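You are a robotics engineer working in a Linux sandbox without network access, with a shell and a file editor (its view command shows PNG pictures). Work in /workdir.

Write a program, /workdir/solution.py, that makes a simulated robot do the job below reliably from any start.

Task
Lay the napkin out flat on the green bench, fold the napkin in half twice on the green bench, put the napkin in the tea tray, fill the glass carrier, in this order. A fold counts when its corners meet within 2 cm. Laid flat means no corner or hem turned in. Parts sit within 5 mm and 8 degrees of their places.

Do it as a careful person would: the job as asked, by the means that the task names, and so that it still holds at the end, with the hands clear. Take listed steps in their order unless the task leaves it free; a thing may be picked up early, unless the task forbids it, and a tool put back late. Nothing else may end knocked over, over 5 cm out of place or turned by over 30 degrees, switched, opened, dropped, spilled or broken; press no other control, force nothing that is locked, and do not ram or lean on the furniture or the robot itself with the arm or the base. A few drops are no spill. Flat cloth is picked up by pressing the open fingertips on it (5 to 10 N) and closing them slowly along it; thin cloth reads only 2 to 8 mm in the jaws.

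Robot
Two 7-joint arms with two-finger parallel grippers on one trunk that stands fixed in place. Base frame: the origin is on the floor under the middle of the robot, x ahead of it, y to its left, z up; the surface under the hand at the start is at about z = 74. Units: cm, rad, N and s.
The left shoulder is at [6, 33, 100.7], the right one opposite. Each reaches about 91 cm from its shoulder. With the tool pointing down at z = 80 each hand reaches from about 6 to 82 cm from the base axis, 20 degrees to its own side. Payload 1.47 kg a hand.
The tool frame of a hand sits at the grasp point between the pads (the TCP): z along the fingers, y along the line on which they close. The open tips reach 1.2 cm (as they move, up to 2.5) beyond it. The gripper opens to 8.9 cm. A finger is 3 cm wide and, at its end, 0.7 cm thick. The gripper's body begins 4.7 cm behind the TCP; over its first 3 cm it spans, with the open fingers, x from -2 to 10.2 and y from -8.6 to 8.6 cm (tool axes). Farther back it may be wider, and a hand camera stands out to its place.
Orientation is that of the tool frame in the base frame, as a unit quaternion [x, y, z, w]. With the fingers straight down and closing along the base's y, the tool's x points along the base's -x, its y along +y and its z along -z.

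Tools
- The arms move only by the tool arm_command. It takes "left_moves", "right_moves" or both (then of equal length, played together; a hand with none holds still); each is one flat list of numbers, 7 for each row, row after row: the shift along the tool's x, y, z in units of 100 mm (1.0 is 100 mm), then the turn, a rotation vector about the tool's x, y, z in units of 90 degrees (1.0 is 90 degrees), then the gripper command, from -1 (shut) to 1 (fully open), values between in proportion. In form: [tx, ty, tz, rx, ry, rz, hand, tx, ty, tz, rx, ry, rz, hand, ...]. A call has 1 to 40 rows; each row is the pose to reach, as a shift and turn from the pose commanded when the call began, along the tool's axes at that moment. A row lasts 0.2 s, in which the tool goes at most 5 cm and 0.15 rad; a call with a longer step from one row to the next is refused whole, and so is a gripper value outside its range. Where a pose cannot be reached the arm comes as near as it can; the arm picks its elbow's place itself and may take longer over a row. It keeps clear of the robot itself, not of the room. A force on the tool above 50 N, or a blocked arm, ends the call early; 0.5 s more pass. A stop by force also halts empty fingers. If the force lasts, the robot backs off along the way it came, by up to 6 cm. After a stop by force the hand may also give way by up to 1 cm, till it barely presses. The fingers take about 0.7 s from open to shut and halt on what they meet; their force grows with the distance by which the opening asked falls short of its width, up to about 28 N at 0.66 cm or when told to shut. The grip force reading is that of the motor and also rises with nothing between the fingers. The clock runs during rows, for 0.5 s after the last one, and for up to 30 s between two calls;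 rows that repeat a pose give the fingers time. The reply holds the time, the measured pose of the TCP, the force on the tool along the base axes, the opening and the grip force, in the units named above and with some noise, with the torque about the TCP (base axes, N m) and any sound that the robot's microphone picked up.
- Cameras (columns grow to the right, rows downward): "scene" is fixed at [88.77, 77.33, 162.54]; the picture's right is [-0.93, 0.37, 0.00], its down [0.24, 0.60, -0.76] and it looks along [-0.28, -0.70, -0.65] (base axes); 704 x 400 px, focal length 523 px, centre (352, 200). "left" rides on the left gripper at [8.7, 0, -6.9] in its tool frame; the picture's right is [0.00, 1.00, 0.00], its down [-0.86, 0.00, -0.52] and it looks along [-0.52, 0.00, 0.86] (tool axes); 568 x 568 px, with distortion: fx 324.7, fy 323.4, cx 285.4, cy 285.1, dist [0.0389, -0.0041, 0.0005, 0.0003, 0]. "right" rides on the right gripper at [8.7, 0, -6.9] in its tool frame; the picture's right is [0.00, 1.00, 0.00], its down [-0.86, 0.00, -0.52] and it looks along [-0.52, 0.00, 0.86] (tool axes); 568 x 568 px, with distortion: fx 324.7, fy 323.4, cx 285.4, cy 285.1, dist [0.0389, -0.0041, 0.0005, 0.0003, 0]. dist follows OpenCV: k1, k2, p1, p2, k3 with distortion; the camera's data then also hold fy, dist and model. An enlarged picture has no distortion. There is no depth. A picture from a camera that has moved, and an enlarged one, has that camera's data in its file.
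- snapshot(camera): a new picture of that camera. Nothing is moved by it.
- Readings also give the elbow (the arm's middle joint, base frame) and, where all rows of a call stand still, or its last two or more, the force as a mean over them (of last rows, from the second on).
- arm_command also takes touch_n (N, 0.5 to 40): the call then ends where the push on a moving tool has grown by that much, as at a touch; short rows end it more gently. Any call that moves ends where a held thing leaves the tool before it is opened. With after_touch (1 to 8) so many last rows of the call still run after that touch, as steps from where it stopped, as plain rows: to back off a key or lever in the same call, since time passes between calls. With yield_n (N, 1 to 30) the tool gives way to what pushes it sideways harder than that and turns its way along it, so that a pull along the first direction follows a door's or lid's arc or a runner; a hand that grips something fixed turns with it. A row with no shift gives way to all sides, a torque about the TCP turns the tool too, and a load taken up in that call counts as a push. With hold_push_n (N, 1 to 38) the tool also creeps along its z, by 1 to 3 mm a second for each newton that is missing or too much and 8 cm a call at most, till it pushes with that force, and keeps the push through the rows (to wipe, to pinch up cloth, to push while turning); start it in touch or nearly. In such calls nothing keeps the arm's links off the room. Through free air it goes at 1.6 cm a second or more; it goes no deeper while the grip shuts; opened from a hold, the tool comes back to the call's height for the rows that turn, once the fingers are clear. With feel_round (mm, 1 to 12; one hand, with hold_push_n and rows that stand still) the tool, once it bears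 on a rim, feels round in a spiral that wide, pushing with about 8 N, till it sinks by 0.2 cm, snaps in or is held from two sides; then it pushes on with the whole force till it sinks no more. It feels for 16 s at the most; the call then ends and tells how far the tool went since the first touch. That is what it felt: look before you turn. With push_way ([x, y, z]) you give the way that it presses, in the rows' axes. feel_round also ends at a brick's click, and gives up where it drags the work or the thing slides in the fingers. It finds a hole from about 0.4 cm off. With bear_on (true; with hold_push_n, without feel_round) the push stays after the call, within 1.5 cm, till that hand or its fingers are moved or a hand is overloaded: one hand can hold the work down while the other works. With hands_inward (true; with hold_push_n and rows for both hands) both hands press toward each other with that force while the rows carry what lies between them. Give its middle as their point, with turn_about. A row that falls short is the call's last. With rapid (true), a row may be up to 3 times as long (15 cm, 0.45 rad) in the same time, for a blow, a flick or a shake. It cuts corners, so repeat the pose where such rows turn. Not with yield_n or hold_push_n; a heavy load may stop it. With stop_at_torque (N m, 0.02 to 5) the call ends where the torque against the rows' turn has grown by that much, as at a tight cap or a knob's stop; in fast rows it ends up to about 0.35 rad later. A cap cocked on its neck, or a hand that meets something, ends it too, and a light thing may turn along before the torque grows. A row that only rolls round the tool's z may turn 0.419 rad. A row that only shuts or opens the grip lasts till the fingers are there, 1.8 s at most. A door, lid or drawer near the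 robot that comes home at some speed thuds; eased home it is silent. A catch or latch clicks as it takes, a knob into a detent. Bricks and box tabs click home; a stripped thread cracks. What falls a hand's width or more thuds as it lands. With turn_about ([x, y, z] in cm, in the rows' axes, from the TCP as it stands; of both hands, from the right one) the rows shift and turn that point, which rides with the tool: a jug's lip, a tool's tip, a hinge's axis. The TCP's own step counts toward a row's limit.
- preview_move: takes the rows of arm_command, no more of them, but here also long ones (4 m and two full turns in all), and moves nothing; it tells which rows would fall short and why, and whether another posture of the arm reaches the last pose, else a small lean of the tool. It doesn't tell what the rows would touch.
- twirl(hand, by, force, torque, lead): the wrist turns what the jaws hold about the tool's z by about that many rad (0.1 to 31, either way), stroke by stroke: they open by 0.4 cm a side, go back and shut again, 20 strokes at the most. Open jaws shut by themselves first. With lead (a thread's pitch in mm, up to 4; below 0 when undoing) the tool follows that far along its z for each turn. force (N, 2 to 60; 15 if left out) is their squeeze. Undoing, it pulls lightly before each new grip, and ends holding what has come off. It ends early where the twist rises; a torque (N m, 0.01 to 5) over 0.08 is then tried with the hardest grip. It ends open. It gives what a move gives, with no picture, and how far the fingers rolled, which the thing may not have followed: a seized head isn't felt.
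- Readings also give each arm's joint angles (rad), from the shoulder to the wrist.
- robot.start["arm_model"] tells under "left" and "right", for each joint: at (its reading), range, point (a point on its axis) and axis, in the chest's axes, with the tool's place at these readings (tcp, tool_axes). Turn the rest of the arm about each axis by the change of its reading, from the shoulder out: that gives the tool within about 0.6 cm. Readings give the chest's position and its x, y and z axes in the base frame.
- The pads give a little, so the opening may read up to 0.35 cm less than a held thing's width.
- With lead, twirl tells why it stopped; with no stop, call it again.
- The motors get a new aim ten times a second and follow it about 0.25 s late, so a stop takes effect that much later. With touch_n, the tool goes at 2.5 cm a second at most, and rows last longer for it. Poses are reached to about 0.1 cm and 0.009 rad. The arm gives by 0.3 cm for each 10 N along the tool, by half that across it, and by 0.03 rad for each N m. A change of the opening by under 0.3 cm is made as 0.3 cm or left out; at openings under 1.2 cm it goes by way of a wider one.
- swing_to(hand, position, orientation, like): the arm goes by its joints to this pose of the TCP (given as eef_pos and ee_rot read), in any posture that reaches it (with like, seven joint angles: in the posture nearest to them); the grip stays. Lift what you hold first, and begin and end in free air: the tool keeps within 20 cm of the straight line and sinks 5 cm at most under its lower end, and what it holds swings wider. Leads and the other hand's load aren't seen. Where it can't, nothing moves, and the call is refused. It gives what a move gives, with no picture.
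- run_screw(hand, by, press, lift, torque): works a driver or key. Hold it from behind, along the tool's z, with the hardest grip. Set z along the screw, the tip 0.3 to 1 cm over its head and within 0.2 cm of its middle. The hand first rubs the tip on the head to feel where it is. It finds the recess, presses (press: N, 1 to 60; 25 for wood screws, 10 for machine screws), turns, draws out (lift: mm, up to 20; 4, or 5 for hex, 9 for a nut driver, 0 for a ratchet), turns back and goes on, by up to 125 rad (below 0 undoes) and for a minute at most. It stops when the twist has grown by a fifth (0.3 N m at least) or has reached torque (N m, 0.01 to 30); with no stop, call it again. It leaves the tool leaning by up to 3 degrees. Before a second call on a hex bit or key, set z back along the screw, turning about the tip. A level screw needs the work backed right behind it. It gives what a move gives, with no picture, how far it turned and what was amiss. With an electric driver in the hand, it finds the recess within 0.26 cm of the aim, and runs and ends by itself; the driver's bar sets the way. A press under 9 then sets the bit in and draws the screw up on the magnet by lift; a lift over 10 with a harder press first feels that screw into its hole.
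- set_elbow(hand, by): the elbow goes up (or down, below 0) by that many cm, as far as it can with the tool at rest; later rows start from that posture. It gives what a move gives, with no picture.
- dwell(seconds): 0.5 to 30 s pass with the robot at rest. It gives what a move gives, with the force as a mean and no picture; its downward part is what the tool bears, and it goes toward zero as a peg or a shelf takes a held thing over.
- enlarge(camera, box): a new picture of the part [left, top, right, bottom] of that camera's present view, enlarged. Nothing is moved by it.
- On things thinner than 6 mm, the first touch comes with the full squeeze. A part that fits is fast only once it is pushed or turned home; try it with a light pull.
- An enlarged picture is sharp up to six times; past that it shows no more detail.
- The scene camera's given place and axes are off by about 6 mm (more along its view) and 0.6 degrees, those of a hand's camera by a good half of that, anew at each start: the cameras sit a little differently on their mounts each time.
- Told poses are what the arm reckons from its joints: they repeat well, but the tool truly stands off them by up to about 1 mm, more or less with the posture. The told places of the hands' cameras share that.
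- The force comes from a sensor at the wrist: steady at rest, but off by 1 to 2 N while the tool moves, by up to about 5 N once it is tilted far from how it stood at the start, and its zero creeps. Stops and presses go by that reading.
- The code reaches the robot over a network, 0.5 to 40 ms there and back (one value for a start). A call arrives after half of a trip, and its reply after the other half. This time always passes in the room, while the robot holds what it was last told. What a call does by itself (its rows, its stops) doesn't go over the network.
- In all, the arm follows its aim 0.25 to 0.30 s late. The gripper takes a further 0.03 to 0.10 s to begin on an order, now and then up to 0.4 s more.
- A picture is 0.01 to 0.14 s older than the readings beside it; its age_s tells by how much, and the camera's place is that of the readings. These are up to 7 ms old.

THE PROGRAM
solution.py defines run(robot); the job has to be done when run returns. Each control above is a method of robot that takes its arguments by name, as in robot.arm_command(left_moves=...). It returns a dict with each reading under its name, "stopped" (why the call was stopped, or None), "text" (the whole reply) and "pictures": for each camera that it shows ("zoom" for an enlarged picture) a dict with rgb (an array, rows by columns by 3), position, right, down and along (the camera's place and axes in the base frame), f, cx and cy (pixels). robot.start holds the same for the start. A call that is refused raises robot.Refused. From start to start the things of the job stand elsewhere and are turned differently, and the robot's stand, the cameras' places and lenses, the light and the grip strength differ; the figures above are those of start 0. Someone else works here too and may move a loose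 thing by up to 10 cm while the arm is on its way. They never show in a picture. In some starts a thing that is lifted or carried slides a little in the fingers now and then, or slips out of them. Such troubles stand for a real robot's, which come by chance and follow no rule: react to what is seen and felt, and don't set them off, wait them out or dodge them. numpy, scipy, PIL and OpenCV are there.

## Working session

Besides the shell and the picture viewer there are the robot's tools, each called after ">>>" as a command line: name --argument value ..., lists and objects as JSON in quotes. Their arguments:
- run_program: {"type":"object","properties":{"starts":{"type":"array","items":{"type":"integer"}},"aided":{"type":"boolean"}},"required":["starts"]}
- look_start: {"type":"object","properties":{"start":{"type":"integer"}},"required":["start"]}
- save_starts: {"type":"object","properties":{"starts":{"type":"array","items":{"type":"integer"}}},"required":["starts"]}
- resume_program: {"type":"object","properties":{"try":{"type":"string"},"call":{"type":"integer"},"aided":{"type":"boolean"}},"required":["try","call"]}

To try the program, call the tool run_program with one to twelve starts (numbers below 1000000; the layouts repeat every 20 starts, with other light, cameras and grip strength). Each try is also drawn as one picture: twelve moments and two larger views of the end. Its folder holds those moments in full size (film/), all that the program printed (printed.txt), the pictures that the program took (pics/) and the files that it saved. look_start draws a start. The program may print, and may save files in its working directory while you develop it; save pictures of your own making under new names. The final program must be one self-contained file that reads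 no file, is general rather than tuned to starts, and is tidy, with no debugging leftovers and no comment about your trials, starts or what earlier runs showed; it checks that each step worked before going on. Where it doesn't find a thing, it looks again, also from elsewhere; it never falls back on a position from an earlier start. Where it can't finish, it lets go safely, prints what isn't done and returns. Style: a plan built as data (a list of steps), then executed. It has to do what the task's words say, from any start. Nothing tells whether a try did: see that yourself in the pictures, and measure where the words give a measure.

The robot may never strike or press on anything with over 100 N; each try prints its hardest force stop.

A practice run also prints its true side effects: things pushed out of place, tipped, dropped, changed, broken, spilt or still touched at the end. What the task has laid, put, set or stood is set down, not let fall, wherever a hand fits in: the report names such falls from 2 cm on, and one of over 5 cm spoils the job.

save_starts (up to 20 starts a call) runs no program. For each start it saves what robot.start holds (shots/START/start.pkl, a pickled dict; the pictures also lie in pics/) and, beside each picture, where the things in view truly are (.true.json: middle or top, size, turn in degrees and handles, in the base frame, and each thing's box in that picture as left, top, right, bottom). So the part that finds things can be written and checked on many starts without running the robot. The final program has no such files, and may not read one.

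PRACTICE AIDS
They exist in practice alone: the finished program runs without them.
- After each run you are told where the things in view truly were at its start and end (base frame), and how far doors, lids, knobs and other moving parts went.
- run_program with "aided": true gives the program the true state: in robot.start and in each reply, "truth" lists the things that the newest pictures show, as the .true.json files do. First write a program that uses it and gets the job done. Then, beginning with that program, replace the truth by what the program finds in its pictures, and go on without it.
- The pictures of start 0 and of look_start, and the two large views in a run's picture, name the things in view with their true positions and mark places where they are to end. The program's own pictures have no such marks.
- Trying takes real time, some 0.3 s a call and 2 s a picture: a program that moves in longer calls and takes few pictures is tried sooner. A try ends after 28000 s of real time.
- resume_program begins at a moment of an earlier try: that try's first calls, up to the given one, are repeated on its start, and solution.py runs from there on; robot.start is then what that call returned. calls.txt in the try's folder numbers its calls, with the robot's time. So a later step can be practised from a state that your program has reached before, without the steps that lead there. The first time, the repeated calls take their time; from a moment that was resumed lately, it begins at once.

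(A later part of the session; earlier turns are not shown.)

View /workdir/viz/b.jpg

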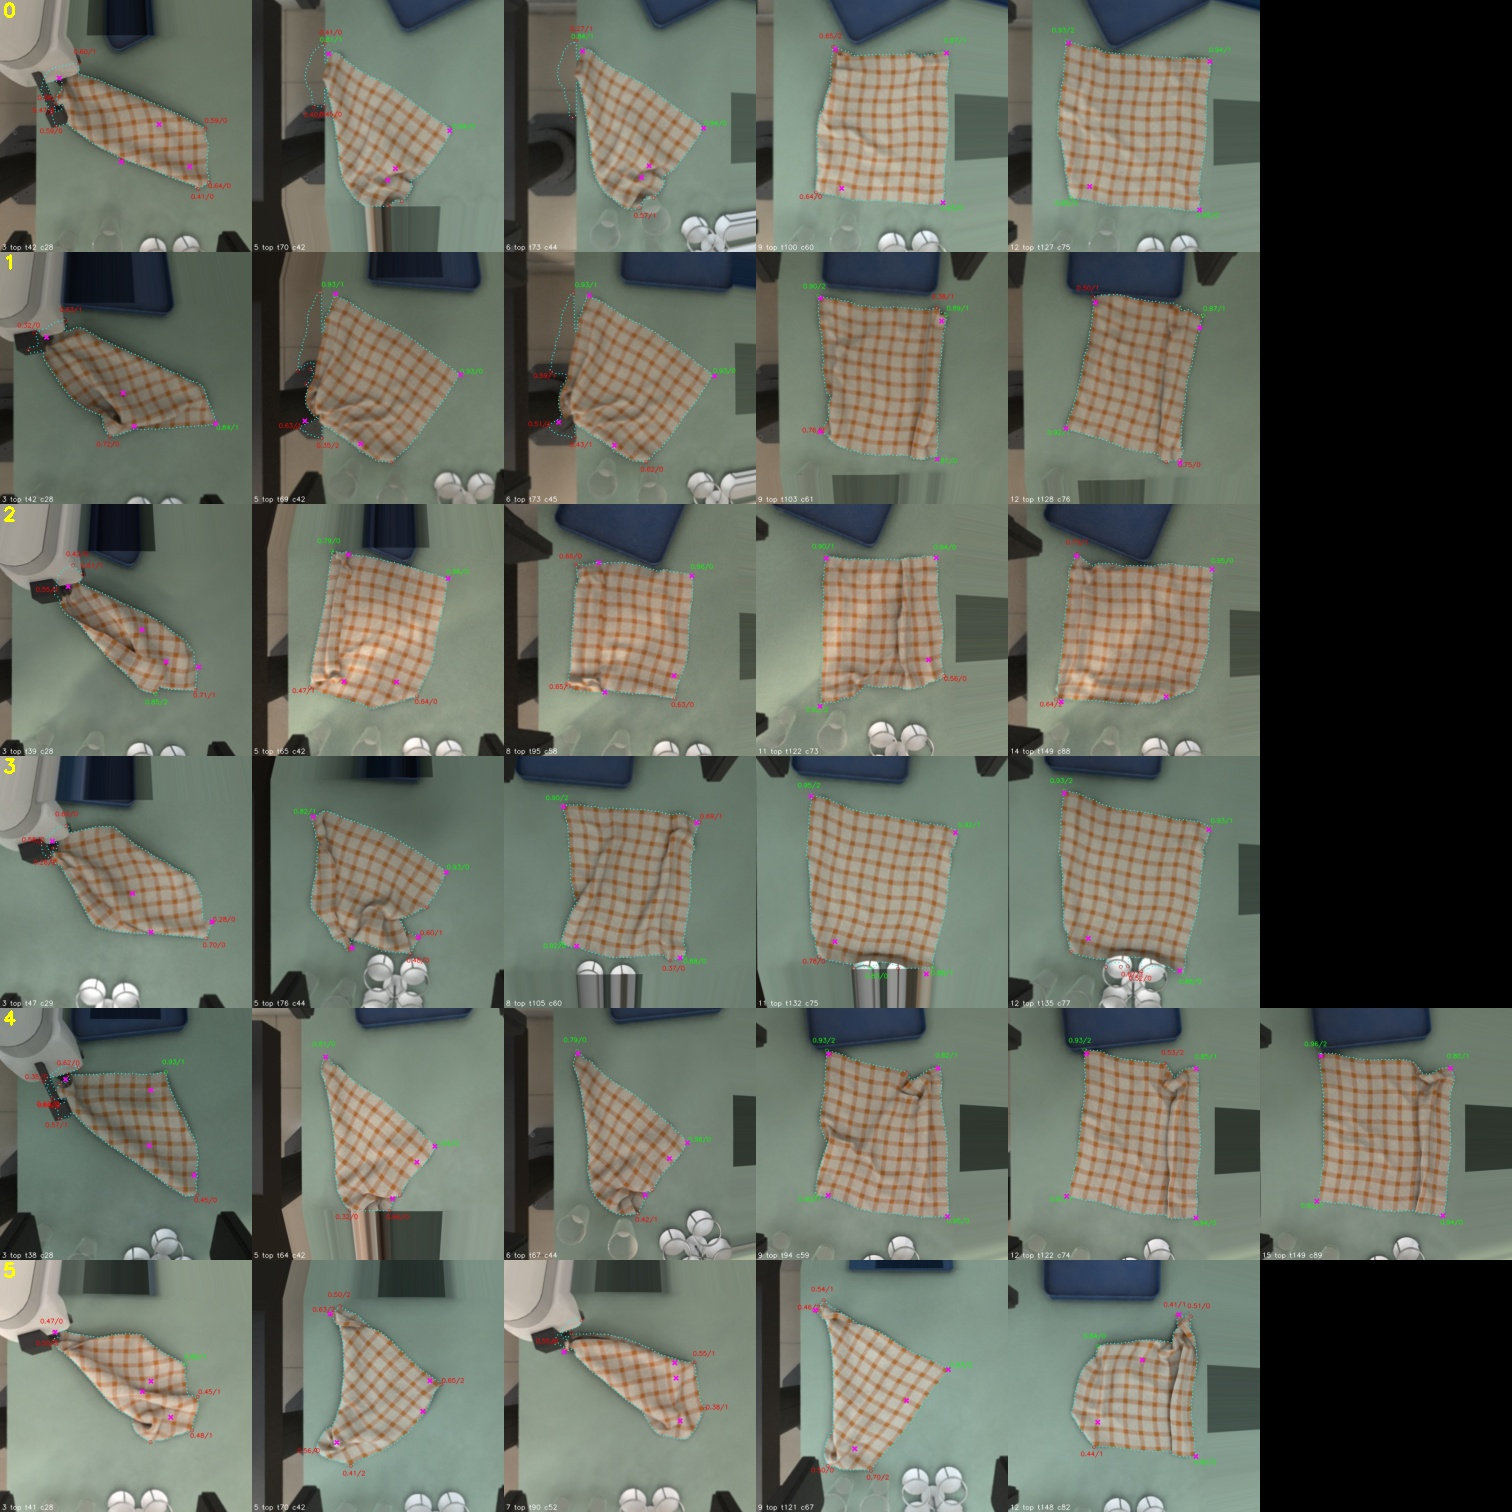

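View /workdir/viz/a.jpg

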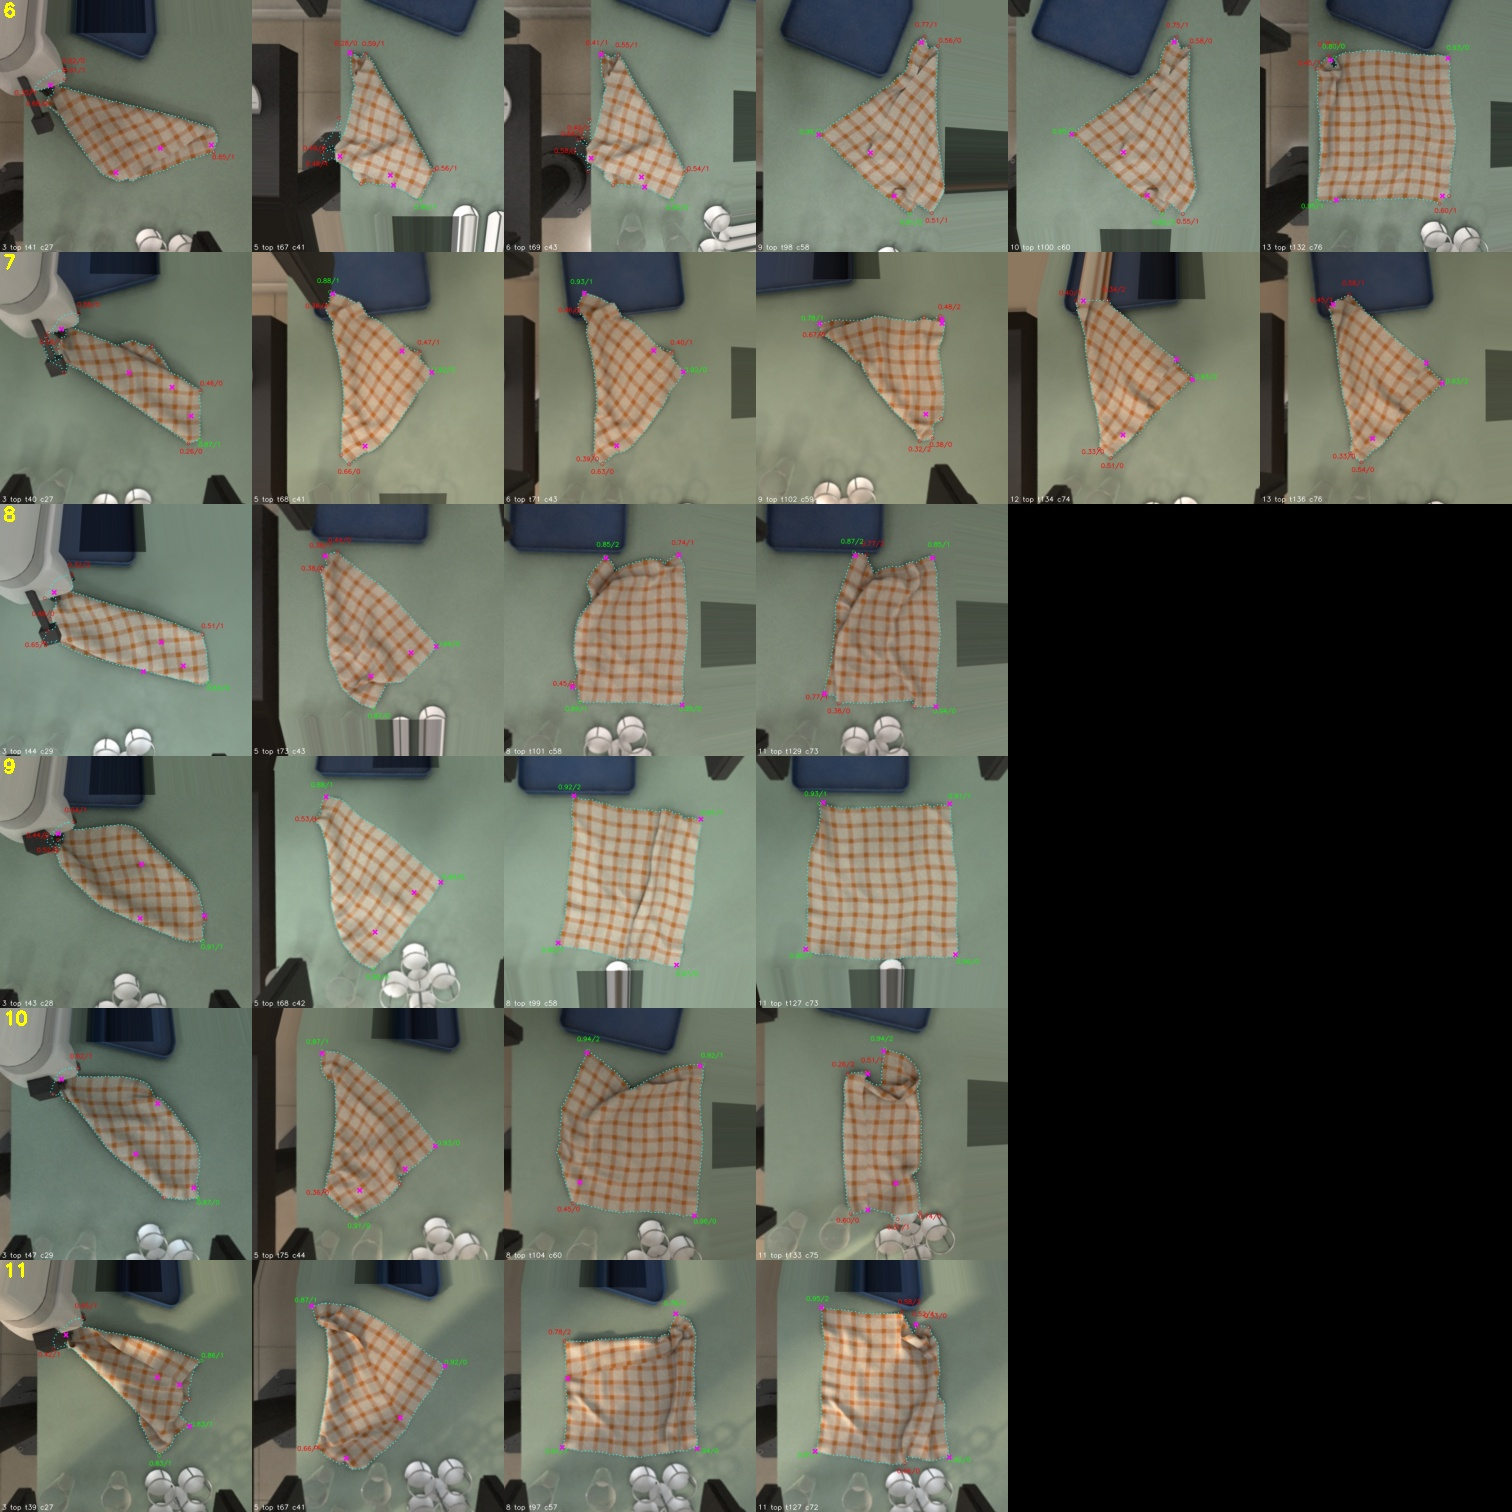

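```bash
cd /workdir && for s in 0 2 3 9 4; do echo == $s; grep -h "holds\|hung\|laid\|kite\|ironed" runs/019_start$s/log.txt | sed 's/call [0-9]* truth//; s/, / /g' | cut -c1-190; done
```

```text
== 0
23 holds 30.70 None {right: ([42.52 -25.6] 0.91 1 [245. -0. -0.] 155)}
40 kite  [[48.8 -12.8 74.1] [35.0 -31.4 76.4] [57.2 -21.1 74.5] [64.0 -11.7 74.1]] 0.41 78.4
42 holds 22.79 180.0 {left: ([55.76 -10.91] 0.0 0 [109. -0. 0.] 19) right: ([30.54 -30.8] 0.91 1 [254. 0. 0.] 164)}
56 hung  [[84.0 -6.2 99.6] [79.6 -33.4 111.1] [83.1 -18.3 99.7] [83.2 -6.5 100.4]] 0.19 116.8
62 laid [[34.8 -32.5] [35.1 -8.]]  [[45.0 -7.6 74.1] [33.8 -33.3 74.1] [56.9 -16.2 74.3] [43.8 -6.1 74.5]] 0.43 77.3
65 ironed [(76.62 [2. -0.3 2.8]) (76.56 [0.5 0.2 1.6])]
73 holds 5.83 0.0 {left: ([57.59 -15.79] 0.94 0 [126. -0. 0.] 36) right: ([30.35 -33.28] 0.84 1 [118. -0. 0.] 208)}
87 hung  [[25.8 -36.3 83.3] [31.7 -31.9 107.3] [32.0 -7.3 107.8] [30.6 -9.2 80.3]] 0.18 110.5
92 laid [[64. -8.] [64. -31.]]  [[43.5 -37.0 74.1] [65.7 -31.5 74.1] [65.9 -7.3 74.9] [43.8 -6.2 74.1]] 0.69 77.2
95 ironed [(76.54 [-0.6 0.5 2.7]) (76.38 [-0.7 -0.1 3.2])]
100 holds 2.15 0.0 {left: ([66.95 -2.47] 0.93 0 [185. 7. 1.] 95) right: ([67.96 -36.32] 0.87 1 [179. -0. 0.] 269)}
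113 hung  [[23.5 -38.7 82.7] [31.6 -33.4 107.5] [31.8 -7.4 107.6] [29.1 -7.4 79.9]] 0.18 109.8
119 laid [[64. -7.6] [63.9 -31.9]]  [[37.4 -39.1 74.1] [65.4 -33.3 74.1] [65.9 -7.6 74.4] [42.1 -6.9 74.4]] 0.82 76.5
122 ironed [(76.51 [-0.7 0.5 2.]) (76.38 [-0.2 0.1 1.9])]
== 2
20 holds 30.40 None {right: ([37.43 -20.32] 0.93 1 [65. 0. 0.] 155)}
36 kite  [[59.0 -10.5 76.3] [37.2 -27.2 77.7] [53.6 -17.6 74.1] [66.2 -9.3 74.1]] 0.34 79.2
39 holds 5.99 186.0 {left: ([56.59 -3.31] 0.85 2 [109. -0. 0.] 19) right: ([31.76 -26.28] 0.93 1 [80. 0. 0.] 170)}
52 hung  [[83.4 1.7 110.0] [82.0 -28.3 108.7] [83.2 -24.8 81.5] [74.8 -4.0 83.9]] 0.11 110.8
58 laid [[37.7 -32.9] [34.9 -6.7]]  [[37.5 -5.2 74.1] [37.9 -34.5 75.1] [61.9 -27.8 74.1] [50.2 -4.7 74.1]] 0.7 76.8
61 ironed [(76.45 [0.5 0.7 1.8]) (76.45 [1.1 -0.3 2.9])]
65 holds 21.39 186.0 {left: ([29.69 -3.51] 0.47 1 [184. -0. -0.] 94) right: ([34.76 -33.93] 0.79 0 [190. -0. -0.] 280)}
81 hung  [[87.1 2.8 116.7] [87.0 -23.5 113.3] [88.8 -23.3 94.6] [85.1 -1.2 98.0]] 0.16 118.5
88 laid [[34.3 -6.8] [36.4 -27.3]]  [[40.7 -4.3 76.0] [38.7 -29.0 74.5] [59.1 -29.5 74.1] [55.7 -7.1 74.1]] 0.58 77.0
91 ironed [(76.4 [0.9 0. 2.8]) (76.41 [-0.2 -0.3 3.5])]
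95 holds 21.64 6.0 {left: ([55.56 -2.15] 0.63 0 [101. -0. 0.] 11) right: ([59.37 -29.62] 0.96 0 [179. -0. 0.] 269)}
110 hung  [[25.6 1.6 83.9] [27.9 -30.0 84.1] [31.2 -26.4 109.5] [28.2 -8.1 110.1]] 0.12 113.5
115 laid [[61.4 -1.5] [63.3 -22.5]]  [[40.1 3.9 74.2] [41.5 -28.5 74.1] [65.1 -24.7 74.1] [63.3 -4.5 74.1]] 0.6 77.3
118 ironed [(76.39 [-0.7 -0.1 2.2]) (76.36 [-0.4 0.4 3.3])]
122 holds 5.36 186.0 {left: ([40.12 3.34] 0.92 2 [83. 1. 7.] 173) right: ([41.44 -29.47] 0.9 1 [189. -0. -0.] 279)}
135 hung  [[79.1 4.6 107.8] [82.1 -24.5 106.5] [81.0 -30.6 84.4] [77.9 -2.8 80.9]] 0.14 111.6
141 laid [[34.4 -2.3] [37. -27.5]]  [[34.3 -0.5 74.1] [36.6 -29.8 74.1] [66.1 -30.3 74.1] [56.5 -1.9 74.1]] 0.81 76.5
144 ironed [(76.39 [0.4 0.3 1.8]) (76.37 [0.8 -0.1 2.9])]
== 3
26 holds 30.42 None {right: ([32.34 -25.43] 0.94 1 [65. 0. 0.] 155)}
44 kite  [[57.0 -13.0 75.6] [35.1 -33.3 75.7] [52.9 -21.6 74.1] [70.6 -15.3 74.2]] 0.49 78.2
47 holds 22.85 180.0 {left: ([55.02 -12.61] 0.0 0 [94. -0. 0.] 4) right: ([30.48 -31.47] 0.94 1 [74. -0. -0.] 164)}
61 hung  [[81.4 -6.4 112.4] [78.3 -34.4 110.8] [81.3 -15.9 90.8] [82.0 -5.4 97.8]] 0.15 114.8
67 laid [[35. -32.7] [34.9 -10.1]]  [[36.9 -8.6 77.0] [33.5 -34.3 74.1] [58.5 -18.4 74.2] [50.2 -4.9 74.2]] 0.48 78.3
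70 ironed [(76.77 [1.2 0. 4.5]) (76.56 [0.6 -0.3 1.8])]
76 holds 8.42 0.0 {left: ([58.68 -20.97] 0.93 0 [126. 8. -11.] 36) right: ([28.85 -32.92] 0.82 1 [165. -0. 0.] 255)}
90 hung  [[24.5 -34.2 80.7] [33.0 -34.0 106.7] [32.6 -7.2 107.4] [33.0 -7.3 79.8]] 0.13 109.9
95 laid [[61.9 -7.5] [61.9 -33.2]]  [[38.6 -36.4 74.1] [64.2 -33.6 74.1] [63.6 -7.4 74.0] [41.7 -5.8 74.2]] 0.67 77.5
98 ironed [(76.37 [-0.5 -0.1 2.7]) (76.55 [-0.9 -0.4 3.1])]
105 holds 3.30 180.0 {left: ([38.19 -6.45] 0.92 0 [104. -0. 0.] 194) right: ([38.58 -36.95] 0.9 2 [275. 0. -0.] 185)}
119 hung  [[82.5 -38.2 107.3] [82.3 -30.8 80.4] [80.8 0.6 85.0] [82.2 -5.2 103.6]] 0.11 109.8
125 laid [[37.4 -4.8] [37.3 -35.8]]  [[36.8 -37.5 74.0] [65.0 -31.0 74.2] [59.4 1.2 74.1] [39.9 -5.5 74.1]] 0.83 76.5
128 ironed [(76.38 [0.9 0.1 3.4]) (76.44 [0.4 0.5 2.4])]
== 9
23 holds 30.30 None {right: ([32.26 -30.75] 0.93 1 [65. 0. 0.] 155)}
40 kite  [[53.6 -17.6 74.1] [35.3 -36.5 75.7] [53.9 -29.6 74.1] [67.9 -18.2 74.6]] 0.45 78.3
43 holds 23.40 180.0 {left: ([56.39 -15.25] 0.0 0 [111. 2. -7.] 21) right: ([30.57 -34.85] 0.93 1 [74. 0. 0.] 164)}
56 hung  [[83.0 -13.9 100.5] [77.2 -38.5 110.8] [82.3 -19.7 100.4] [81.6 -11.9 100.8]] 0.19 116.7
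61 laid [[35. -37.3] [35. -12.7]]  [[50.8 -17.2 74.1] [33.8 -39.2 74.1] [55.8 -19.7 74.4] [40.3 -10.6 74.7]] 0.44 77.2
64 ironed [(76.4 [0.5 0.1 1.5]) (76.57 [0.7 -0.4 2.2])]
68 holds 7.44 0.0 {left: ([56.65 -19.66] 0.94 0 [132. 5. -5.] 42) right: ([30.73 -38.65] 0.88 1 [192. -0. -0.] 282)}
83 hung  [[30.2 -40.7 79.9] [30.7 -38.4 106.7] [31.5 -9.0 107.8] [28.0 -9.8 79.1]] 0.1 109.4
88 laid [[61.9 -10.9] [61.9 -36.5]]  [[40.4 -41.7 74.1] [63.2 -38.0 74.1] [63.7 -9.4 74.1] [37.7 -9.3 74.1]] 0.72 75.9
91 ironed [(76.5 [-0.5 -0.1 3.]) (76.42 [-0.5 0.2 3.6])]
99 holds 2.90 180.0 {left: ([37.61 -8.25] 0.92 1 [97. -0. 0.] 187) right: ([40.89 -41.41] 0.92 2 [278. 1. -7.] 188)}
114 hung  [[80.7 -40.0 105.0] [81.8 -38.4 80.5] [82.0 -6.9 80.3] [81.2 -7.7 106.9]] 0.09 110.3
120 laid [[37.6 -8.9] [37.6 -38.2]]  [[37.5 -39.8 74.1] [64.1 -39.1 74.1] [64.9 -5.8 74.3] [36.4 -7.0 74.1]] 0.88 76.3
124 ironed [(76.39 [0.4 0. 2.3]) (76.44 [0.6 -0.1 2.1])]
== 4
18 holds 30.36 None {right: ([37.43 -30.42] 0.94 1 [244. -0. -0.] 154)}
35 kite  [[53.8 -21.5 74.1] [35.2 -36.2 76.7] [54.2 -33.8 74.1] [63.8 -14.9 74.1]] 0.44 78.4
38 holds 22.62 180.0 {left: ([53.82 -15.55] 0.0 0 [127. -0. 0.] 37) right: ([30.57 -36.16] 0.94 1 [254. 0. -0.] 164)}
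52 hung  [[81.2 -13.0 98.6] [75.6 -39.1 111.3] [81.6 -14.5 99.1] [77.1 -11.3 100.3]] 0.15 116.1
57 laid [[34.9 -38.4] [35.1 -12.]]  [[50.9 -15.5 74.1] [33.8 -39.0 74.2] [54.4 -19.8 74.4] [45.0 -9.3 74.8]] 0.37 77.2
60 ironed [(76.35 [0.3 -0.1 0.1]) (76.4 [0.1 0.3 1.3])]
67 holds 17.88 0.0 {left: ([54.53 -18.36] 0.96 0 [135. -0. 0.] 45) right: ([29.99 -38.67] 0.79 0 [125. -0. 0.] 215)}
81 hung  [[27.9 -40.0 81.6] [32.4 -37.3 106.9] [33.2 -13.1 106.9] [31.5 -12.7 79.3]] 0.16 109.8
86 laid [[64.2 -13.6] [63.9 -36.6]]  [[41.3 -43.6 75.2] [65.2 -37.6 74.1] [66.7 -13.1 74.5] [41.2 -12.3 74.2]] 0.71 77.3
89 ironed [(76.59 [-1.2 -0.1 1.4]) (76.41 [-0.7 -0.1 3.4])]
94 holds 5.57 0.0 {left: ([67.86 -7.74] 0.95 0 [180. 21. -0.] 90) right: ([65.91 -41.13] 0.82 1 [173. -0. 0.] 263)}
108 hung  [[22.7 -40.0 83.1] [31.4 -37.3 106.9] [30.8 -13.4 104.6] [28.4 -13.0 79.3]] 0.16 110.5
114 laid [[64. -13.6] [64. -36.5]]  [[41.4 -44.2 75.8] [65.6 -37.4 74.1] [65.5 -11.0 74.1] [37.6 -13.0 74.1]] 0.73 77.4
118 ironed [(76.62 [-0.6 -0.2 2.]) (76.39 [-0.8 -0.3 3.5])]
122 holds 4.95 0.0 {left: ([66.03 -7.87] 0.94 0 [186. 21. 2.] 96) right: ([66.43 -41.48] 0.85 1 [178. -0. 0.] 268)}
136 hung  [[20.3 -40.9 82.7] [31.4 -38.0 106.8] [30.1 -12.3 105.8] [27.5 -11.1 80.3]] 0.15 110.1
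141 laid [[64.1 -13.3] [64.1 -36.7]]  [[38.4 -43.5 74.7] [65.8 -37.7 74.1] [65.1 -11.3 74.1] [37.5 -11.3 74.1]] 0.76 77.3
144 ironed [(76.64 [-1.2 0. 2.7]) (76.35 [-0.5 -0.1 4.7])]
```

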